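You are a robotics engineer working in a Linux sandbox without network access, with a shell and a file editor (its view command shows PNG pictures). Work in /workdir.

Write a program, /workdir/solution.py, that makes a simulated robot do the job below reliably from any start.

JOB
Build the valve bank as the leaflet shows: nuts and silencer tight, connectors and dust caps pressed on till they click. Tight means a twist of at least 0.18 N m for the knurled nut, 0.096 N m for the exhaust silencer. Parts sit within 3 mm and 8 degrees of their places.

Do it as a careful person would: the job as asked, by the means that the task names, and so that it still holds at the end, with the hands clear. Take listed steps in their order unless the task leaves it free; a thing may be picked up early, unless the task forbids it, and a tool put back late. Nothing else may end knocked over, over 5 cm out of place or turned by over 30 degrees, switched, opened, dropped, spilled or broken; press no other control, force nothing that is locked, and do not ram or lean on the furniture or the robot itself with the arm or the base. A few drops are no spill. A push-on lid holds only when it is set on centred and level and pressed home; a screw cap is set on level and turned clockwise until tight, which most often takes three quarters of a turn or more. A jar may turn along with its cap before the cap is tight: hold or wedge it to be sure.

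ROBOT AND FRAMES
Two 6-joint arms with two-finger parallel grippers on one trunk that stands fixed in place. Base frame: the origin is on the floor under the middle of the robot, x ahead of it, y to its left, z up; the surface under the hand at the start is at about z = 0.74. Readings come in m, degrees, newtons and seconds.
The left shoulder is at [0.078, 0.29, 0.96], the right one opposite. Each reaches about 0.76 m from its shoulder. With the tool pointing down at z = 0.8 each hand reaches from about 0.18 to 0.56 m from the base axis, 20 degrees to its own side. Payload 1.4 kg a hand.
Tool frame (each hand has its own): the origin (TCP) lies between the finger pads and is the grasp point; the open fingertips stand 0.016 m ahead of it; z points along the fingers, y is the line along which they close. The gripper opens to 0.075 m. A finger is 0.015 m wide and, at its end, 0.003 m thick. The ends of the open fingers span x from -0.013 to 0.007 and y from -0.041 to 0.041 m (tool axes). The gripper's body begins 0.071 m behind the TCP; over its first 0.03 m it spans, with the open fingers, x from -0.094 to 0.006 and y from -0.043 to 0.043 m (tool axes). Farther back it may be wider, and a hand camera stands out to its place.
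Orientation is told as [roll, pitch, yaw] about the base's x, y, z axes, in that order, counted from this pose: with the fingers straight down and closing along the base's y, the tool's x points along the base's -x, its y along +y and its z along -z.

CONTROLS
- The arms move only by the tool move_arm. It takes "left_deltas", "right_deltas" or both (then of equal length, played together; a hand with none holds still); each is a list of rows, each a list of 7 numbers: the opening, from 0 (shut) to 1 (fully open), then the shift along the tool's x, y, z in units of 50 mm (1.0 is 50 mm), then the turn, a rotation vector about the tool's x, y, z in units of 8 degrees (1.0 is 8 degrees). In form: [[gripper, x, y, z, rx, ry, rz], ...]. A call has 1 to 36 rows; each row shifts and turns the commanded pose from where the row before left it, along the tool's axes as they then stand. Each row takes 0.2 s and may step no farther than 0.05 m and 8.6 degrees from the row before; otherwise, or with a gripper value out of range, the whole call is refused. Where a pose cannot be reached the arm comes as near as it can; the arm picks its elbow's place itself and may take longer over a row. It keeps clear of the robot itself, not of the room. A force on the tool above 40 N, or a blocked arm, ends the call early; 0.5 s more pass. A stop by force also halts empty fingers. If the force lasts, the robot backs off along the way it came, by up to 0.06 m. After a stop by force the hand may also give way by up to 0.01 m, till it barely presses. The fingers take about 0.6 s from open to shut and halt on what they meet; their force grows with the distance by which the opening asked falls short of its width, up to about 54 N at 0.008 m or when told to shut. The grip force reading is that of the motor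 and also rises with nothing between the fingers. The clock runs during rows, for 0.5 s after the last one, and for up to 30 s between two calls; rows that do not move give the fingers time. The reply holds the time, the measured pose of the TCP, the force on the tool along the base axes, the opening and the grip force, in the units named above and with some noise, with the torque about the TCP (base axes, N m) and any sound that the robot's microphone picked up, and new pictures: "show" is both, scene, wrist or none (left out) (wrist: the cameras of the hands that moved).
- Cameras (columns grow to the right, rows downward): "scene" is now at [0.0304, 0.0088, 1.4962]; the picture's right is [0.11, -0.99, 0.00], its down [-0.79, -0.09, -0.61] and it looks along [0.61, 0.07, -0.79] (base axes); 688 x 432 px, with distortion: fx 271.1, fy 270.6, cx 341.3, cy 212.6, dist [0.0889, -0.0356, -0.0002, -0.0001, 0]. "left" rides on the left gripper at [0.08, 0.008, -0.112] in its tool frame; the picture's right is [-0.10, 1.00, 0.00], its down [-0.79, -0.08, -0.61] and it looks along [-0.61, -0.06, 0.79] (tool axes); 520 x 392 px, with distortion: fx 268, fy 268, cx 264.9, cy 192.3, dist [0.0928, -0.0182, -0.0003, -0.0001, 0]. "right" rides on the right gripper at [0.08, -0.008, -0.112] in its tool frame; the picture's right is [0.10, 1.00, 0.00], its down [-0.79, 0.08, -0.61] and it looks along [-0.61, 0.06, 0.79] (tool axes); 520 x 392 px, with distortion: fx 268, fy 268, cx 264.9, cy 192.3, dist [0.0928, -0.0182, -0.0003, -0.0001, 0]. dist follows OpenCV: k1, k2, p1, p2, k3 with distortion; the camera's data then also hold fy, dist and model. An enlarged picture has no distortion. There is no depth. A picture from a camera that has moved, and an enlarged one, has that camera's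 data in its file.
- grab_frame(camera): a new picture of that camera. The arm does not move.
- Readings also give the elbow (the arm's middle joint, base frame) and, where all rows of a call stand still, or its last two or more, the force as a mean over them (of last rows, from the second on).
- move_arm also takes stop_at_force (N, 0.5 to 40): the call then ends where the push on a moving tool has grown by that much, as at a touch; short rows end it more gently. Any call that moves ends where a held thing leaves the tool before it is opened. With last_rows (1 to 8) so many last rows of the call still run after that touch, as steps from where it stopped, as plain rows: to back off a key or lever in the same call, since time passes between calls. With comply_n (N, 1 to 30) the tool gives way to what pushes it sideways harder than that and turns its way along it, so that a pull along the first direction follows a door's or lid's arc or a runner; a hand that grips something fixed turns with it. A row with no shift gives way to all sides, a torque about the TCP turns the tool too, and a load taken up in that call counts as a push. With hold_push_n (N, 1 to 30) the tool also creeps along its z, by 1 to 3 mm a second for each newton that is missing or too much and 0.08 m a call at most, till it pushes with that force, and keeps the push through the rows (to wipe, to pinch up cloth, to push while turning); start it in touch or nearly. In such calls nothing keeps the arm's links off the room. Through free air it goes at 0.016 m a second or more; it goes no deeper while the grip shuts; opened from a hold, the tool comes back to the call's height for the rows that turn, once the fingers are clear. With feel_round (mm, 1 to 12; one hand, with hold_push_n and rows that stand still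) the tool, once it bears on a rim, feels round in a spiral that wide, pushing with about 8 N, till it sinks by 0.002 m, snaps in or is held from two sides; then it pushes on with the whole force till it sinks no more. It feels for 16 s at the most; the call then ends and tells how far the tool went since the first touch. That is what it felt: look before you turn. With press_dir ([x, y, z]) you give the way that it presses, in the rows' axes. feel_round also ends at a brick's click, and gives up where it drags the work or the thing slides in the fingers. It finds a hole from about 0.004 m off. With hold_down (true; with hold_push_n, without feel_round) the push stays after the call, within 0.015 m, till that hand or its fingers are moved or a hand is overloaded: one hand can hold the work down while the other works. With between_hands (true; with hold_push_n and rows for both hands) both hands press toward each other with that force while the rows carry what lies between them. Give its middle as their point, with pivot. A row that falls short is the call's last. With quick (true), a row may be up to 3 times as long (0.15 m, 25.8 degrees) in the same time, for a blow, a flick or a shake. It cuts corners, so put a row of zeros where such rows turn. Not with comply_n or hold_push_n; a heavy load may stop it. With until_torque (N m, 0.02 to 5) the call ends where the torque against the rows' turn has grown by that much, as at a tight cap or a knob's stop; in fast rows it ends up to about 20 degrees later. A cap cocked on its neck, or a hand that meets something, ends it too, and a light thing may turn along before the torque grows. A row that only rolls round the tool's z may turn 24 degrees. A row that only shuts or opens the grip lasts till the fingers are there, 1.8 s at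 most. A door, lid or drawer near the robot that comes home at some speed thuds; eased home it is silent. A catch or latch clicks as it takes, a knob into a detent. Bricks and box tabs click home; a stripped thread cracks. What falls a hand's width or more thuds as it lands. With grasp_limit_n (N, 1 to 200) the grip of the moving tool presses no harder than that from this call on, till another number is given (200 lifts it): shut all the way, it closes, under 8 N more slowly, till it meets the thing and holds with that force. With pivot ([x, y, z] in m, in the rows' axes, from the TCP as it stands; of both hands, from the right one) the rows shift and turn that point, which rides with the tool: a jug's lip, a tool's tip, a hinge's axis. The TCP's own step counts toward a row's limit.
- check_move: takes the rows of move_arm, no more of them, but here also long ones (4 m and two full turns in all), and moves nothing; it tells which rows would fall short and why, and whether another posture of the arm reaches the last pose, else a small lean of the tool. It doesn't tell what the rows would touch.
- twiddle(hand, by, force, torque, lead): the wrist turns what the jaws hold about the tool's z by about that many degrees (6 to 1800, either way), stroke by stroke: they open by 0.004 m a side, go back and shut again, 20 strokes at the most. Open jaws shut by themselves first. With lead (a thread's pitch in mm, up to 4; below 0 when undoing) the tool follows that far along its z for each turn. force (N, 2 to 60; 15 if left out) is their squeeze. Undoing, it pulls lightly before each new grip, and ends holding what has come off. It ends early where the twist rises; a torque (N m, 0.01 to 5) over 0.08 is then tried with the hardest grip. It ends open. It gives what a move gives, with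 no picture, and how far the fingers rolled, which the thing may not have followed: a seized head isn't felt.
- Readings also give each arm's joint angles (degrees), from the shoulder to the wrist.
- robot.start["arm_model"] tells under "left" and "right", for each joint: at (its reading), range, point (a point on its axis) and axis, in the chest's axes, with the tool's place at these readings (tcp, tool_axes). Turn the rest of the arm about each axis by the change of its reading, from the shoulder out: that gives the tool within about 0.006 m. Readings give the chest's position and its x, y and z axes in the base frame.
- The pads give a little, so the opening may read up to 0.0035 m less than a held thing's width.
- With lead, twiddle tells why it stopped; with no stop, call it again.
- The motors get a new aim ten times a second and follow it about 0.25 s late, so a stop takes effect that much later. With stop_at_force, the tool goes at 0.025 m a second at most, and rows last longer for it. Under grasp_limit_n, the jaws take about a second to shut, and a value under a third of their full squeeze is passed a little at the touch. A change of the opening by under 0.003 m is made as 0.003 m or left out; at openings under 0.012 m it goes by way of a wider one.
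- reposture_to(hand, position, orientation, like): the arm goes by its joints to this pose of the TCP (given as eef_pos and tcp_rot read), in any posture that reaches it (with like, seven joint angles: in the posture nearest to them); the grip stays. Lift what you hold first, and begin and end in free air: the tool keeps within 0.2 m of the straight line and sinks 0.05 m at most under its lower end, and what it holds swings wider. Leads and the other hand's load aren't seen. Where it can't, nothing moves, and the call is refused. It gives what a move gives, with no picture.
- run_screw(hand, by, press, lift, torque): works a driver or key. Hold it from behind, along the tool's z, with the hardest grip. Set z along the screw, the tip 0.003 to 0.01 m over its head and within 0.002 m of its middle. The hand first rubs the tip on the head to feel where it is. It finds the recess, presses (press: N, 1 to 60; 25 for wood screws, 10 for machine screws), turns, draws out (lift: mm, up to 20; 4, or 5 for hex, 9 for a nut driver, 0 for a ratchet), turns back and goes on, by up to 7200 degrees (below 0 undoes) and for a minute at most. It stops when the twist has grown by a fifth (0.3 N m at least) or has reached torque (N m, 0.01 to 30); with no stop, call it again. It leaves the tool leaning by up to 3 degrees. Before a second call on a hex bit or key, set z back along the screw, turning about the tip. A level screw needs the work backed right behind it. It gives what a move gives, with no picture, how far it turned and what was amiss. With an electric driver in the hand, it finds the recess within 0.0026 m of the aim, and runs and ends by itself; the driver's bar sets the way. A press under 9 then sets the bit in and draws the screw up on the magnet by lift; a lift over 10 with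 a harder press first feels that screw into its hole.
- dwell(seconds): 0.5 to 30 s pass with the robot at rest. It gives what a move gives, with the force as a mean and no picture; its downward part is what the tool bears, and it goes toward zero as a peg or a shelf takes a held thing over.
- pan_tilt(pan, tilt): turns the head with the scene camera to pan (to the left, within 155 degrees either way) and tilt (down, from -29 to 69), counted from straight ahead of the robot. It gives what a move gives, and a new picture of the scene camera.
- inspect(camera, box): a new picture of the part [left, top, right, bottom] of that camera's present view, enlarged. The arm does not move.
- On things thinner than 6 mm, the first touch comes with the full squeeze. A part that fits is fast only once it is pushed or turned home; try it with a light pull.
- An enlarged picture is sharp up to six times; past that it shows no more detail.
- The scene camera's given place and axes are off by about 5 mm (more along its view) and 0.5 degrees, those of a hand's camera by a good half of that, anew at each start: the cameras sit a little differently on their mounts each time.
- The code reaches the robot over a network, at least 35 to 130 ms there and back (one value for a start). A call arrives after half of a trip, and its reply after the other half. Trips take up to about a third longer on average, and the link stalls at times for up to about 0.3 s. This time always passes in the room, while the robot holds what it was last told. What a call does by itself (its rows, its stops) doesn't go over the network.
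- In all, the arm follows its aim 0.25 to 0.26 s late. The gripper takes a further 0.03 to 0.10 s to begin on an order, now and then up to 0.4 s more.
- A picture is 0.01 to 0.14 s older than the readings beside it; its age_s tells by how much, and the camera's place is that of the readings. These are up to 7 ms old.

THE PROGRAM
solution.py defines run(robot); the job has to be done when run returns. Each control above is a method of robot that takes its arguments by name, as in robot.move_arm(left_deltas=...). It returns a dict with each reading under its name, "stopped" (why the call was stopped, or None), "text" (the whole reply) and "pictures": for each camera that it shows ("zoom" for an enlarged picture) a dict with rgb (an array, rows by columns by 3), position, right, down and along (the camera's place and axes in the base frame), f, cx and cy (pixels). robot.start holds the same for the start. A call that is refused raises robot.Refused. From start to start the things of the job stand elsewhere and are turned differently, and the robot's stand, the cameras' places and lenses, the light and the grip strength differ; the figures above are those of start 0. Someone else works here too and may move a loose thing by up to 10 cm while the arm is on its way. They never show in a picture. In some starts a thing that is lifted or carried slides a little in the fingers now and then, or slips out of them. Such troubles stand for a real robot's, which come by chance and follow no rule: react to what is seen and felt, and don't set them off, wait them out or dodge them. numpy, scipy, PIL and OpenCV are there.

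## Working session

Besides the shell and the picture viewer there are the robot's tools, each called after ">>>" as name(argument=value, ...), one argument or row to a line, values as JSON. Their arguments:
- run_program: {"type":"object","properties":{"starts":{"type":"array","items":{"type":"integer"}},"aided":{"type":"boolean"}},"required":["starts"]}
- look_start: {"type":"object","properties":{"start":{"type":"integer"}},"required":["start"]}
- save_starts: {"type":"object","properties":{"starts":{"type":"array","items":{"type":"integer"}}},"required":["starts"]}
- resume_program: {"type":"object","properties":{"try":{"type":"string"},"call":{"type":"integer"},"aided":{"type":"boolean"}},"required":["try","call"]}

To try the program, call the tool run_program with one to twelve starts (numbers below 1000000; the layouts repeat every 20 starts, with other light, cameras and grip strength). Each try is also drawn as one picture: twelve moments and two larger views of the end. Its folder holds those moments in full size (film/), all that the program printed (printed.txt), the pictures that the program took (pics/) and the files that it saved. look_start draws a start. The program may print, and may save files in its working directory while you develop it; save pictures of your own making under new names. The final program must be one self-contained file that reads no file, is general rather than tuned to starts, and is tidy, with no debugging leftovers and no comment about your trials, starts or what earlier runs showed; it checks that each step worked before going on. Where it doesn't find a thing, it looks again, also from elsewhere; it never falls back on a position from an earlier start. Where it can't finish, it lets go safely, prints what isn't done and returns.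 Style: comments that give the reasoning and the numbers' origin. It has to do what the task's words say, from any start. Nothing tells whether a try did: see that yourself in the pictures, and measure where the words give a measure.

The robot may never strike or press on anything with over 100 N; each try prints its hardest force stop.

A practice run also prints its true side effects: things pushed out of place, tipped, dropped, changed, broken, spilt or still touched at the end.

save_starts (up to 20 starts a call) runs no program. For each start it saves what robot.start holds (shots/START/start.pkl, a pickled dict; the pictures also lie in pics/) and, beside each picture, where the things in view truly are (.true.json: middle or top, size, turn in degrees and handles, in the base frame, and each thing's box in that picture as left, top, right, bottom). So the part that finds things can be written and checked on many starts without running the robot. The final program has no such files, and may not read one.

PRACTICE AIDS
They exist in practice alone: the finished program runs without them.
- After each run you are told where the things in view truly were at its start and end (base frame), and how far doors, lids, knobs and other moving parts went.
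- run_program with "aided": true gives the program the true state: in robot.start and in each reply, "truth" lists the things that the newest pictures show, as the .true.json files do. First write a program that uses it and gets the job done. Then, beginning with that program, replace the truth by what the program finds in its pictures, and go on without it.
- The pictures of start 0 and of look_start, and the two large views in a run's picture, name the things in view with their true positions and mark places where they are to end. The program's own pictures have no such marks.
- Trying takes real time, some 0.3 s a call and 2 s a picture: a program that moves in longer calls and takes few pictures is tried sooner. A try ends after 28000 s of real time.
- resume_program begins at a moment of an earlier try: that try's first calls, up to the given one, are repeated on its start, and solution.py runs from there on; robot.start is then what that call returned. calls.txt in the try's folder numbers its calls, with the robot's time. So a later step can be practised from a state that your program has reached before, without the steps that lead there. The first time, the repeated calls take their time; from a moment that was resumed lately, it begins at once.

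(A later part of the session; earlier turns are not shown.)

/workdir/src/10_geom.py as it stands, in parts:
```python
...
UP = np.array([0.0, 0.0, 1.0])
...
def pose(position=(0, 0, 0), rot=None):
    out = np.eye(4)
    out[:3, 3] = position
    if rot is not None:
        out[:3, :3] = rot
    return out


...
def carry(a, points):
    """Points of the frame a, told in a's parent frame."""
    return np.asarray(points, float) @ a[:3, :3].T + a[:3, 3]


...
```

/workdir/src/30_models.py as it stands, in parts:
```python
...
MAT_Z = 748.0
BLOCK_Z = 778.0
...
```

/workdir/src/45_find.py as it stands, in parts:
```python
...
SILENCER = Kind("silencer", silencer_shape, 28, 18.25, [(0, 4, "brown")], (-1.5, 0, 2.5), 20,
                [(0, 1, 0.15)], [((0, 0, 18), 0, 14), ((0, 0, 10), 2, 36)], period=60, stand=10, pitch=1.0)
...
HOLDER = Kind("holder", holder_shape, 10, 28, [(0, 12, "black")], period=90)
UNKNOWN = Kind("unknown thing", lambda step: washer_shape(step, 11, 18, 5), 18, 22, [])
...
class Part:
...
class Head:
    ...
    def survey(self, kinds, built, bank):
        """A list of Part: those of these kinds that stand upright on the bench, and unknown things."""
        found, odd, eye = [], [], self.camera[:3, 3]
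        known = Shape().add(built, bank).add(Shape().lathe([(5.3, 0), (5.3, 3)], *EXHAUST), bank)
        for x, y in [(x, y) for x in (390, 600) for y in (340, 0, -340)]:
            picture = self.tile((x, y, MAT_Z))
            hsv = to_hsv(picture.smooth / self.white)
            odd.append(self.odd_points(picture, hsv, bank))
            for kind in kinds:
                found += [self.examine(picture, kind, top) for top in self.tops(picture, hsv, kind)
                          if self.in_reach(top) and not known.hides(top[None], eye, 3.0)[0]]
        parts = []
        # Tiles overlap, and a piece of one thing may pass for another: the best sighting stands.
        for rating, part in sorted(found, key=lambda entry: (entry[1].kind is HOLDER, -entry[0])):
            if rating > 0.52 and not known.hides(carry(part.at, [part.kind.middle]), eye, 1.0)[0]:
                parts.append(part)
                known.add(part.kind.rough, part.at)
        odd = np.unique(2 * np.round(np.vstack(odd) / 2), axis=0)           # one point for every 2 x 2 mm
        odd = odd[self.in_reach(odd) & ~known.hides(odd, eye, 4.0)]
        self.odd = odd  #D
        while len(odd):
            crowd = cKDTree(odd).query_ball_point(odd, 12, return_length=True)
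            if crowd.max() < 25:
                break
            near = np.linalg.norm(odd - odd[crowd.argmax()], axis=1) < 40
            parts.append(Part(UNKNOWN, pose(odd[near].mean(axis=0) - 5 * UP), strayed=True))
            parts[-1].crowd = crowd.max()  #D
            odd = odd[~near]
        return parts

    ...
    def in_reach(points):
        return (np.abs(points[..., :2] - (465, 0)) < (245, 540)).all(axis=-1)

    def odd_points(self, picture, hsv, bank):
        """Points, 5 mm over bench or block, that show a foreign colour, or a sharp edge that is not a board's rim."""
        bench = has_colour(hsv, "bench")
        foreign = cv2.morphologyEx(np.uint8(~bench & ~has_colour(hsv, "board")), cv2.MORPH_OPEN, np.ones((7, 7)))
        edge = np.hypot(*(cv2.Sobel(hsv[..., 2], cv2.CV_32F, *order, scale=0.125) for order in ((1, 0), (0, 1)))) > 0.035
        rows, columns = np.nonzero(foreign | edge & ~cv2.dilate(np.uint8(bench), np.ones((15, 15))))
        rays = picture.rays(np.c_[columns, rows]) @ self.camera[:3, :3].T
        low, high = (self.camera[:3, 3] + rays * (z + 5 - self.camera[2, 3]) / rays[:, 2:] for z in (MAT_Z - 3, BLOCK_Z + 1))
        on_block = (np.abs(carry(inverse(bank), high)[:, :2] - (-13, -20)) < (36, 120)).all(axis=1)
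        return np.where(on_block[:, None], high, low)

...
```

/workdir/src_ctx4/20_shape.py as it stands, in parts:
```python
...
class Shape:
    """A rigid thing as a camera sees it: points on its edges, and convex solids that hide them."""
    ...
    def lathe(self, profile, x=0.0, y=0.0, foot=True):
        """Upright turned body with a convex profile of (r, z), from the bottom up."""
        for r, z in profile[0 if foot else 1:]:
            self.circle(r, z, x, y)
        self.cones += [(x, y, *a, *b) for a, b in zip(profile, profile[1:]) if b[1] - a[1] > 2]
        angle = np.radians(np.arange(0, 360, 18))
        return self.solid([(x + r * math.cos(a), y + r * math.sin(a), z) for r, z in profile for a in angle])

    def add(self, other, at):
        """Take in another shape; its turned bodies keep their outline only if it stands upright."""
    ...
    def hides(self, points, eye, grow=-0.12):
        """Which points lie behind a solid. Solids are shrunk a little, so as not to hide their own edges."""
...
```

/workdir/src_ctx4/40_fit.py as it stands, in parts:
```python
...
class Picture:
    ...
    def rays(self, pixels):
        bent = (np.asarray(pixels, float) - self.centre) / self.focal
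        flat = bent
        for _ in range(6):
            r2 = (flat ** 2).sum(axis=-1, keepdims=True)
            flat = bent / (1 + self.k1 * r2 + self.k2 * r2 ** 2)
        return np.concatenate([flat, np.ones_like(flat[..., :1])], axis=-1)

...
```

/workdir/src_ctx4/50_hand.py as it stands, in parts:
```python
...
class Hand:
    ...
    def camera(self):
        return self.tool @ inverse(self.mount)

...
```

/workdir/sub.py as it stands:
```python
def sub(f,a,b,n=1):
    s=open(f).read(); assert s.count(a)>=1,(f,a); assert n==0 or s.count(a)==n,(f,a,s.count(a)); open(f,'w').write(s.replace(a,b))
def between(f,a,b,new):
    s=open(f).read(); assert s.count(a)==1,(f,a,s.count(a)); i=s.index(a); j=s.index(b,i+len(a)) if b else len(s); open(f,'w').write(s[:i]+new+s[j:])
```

View /workdir/tmp/a.png

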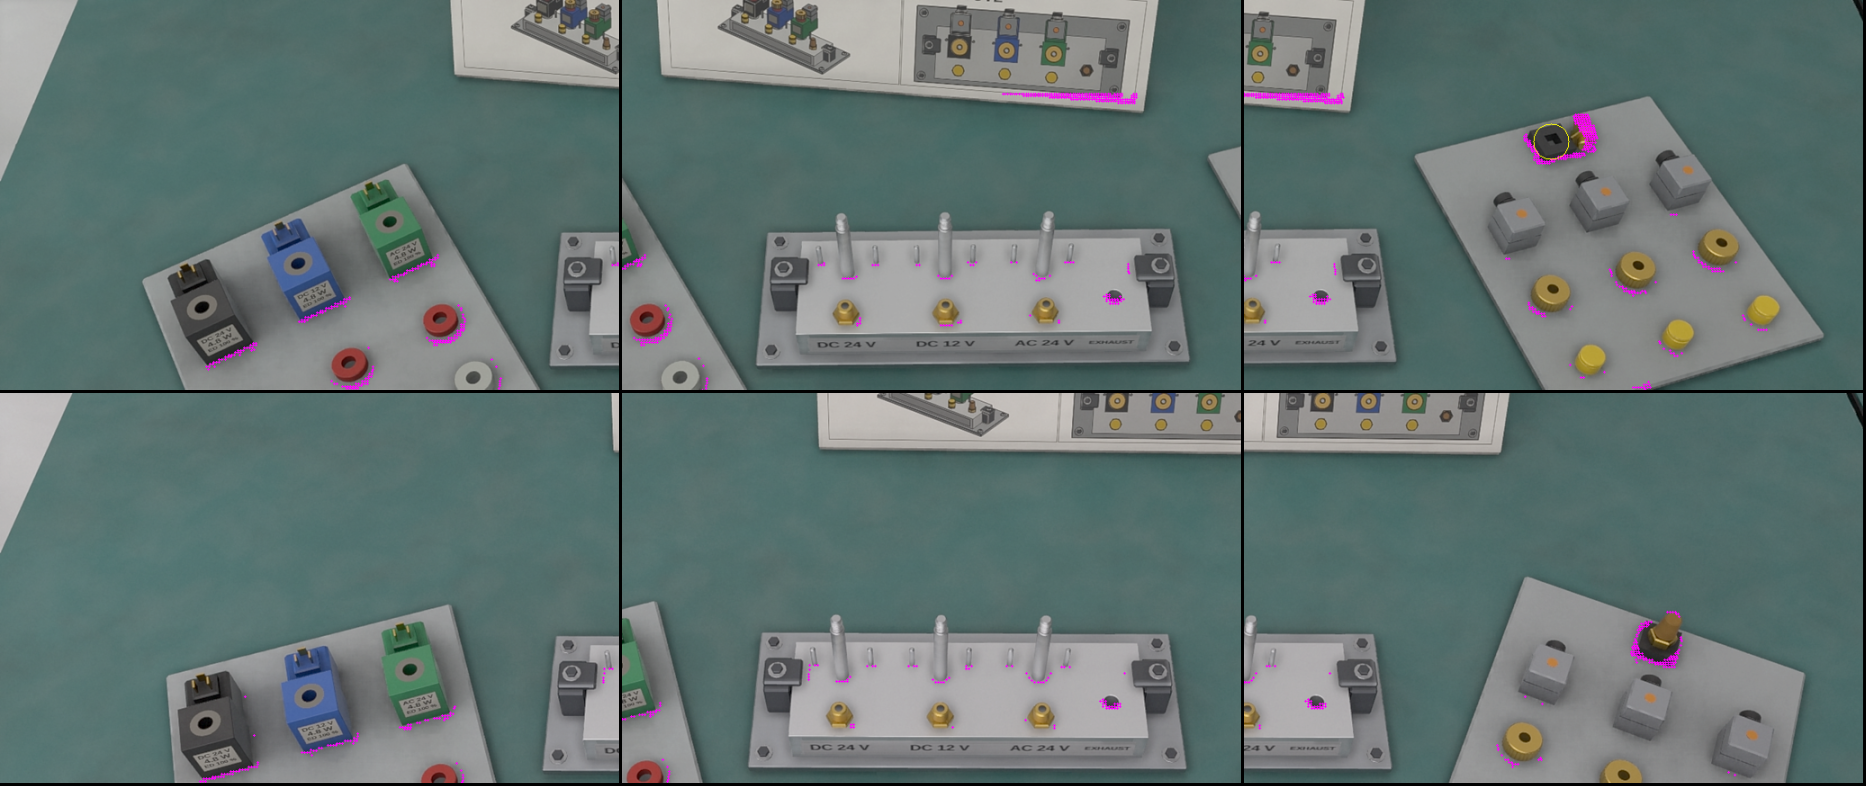

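```bash
cd /workdir; python3 - <<'E'
from sub import *
f='src/45_find.py'
sub(f,'''        for rating, part in sorted(found, key=lambda entry: (entry[1].kind is HOLDER, -entry[0])):
            if rating > 0.52 and not known.hides(carry(part.at, [part.kind.middle]), eye, 1.0)[0]:
                parts.append(part)
                known.add(part.kind.rough, part.at)
''','''        # True sightings found 0.59 or more of their edges, false ones 0.4; a plain box is more easily mistaken.
        for rating, part in sorted(found, key=lambda entry: (entry[1].kind is HOLDER, -entry[0])):
            if rating > (0.72 if part.kind is HOLDER else 0.5) and not known.hides(carry(part.at, [part.kind.middle]), eye, 1.0)[0]:
                parts.append(part)
                known.add(part.kind.rough, part.at)
                if part.kind is SILENCER:       # its holder, turned any way
                    known.add(Shape().lathe([(19, -10), (19, 0)]), part.at)
''')
sub(f,'''            near = np.linalg.norm(odd - odd[crowd.argmax()], axis=1) < 40
            parts.append(Part(UNKNOWN, pose(odd[near].mean(axis=0) - 5 * UP), strayed=True))
            parts[-1].crowd = crowd.max()  #D
            odd = odd[~near]
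''','''            away = np.linalg.norm(odd - odd[crowd.argmax()], axis=1)
            x, y, z = odd[away < 28].mean(axis=0)
            parts.append(Part(UNKNOWN, pose((x, y, MAT_Z if z < BLOCK_Z else BLOCK_Z)), strayed=True))
            parts[-1].crowd = crowd.max()  #D
            odd = odd[away > 45]
''')
sub(f,'''        return (np.abs(points[..., :2] - (465, 0)) < (245, 540)).all(axis=-1)
''','''        """Within 625 mm of the nearer shoulder, and on the bench."""
        x, y = points[..., 0], np.abs(points[..., 1])
        return (np.hypot(x - 78, y - 290) < 625) & (x > 220) & (y < 540)
''')
sub(f,'"""Points, 5 mm over bench or block, that show','"""Points on bench or block that show')
sub(f,'''rays * (z + 5 - self.camera[2, 3]) / rays[:, 2:] for z in (MAT_Z - 3, BLOCK_Z + 1))''','''rays * (z - self.camera[2, 3]) / rays[:, 2:] for z in (MAT_Z, BLOCK_Z + 6))''')
E
python3 t42.py | sed 's/.*| odd/odd/' | cut -c1-330; python3 - <<'E'
import cv2
im=cv2.imread('/workdir/start0/pics/000_scene.png');cv2.imwrite('/workdir/tmp/a.png',cv2.resize(im,None,fx=1.6,fy=1.6,interpolation=cv2.INTER_CUBIC))
E
```

```text
odd 358 [] []
odd 323 [] []
odd 373 [(533, 203, 748, 29), (559, 346, 748, 25)] []
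odd 332 [] []
odd 285 [] []
odd 311 [] []
odd 221 [] []
odd 499 [(669, -374, 748, 79), (642, -329, 748, 28)] [[657.0, -343.0]]
```

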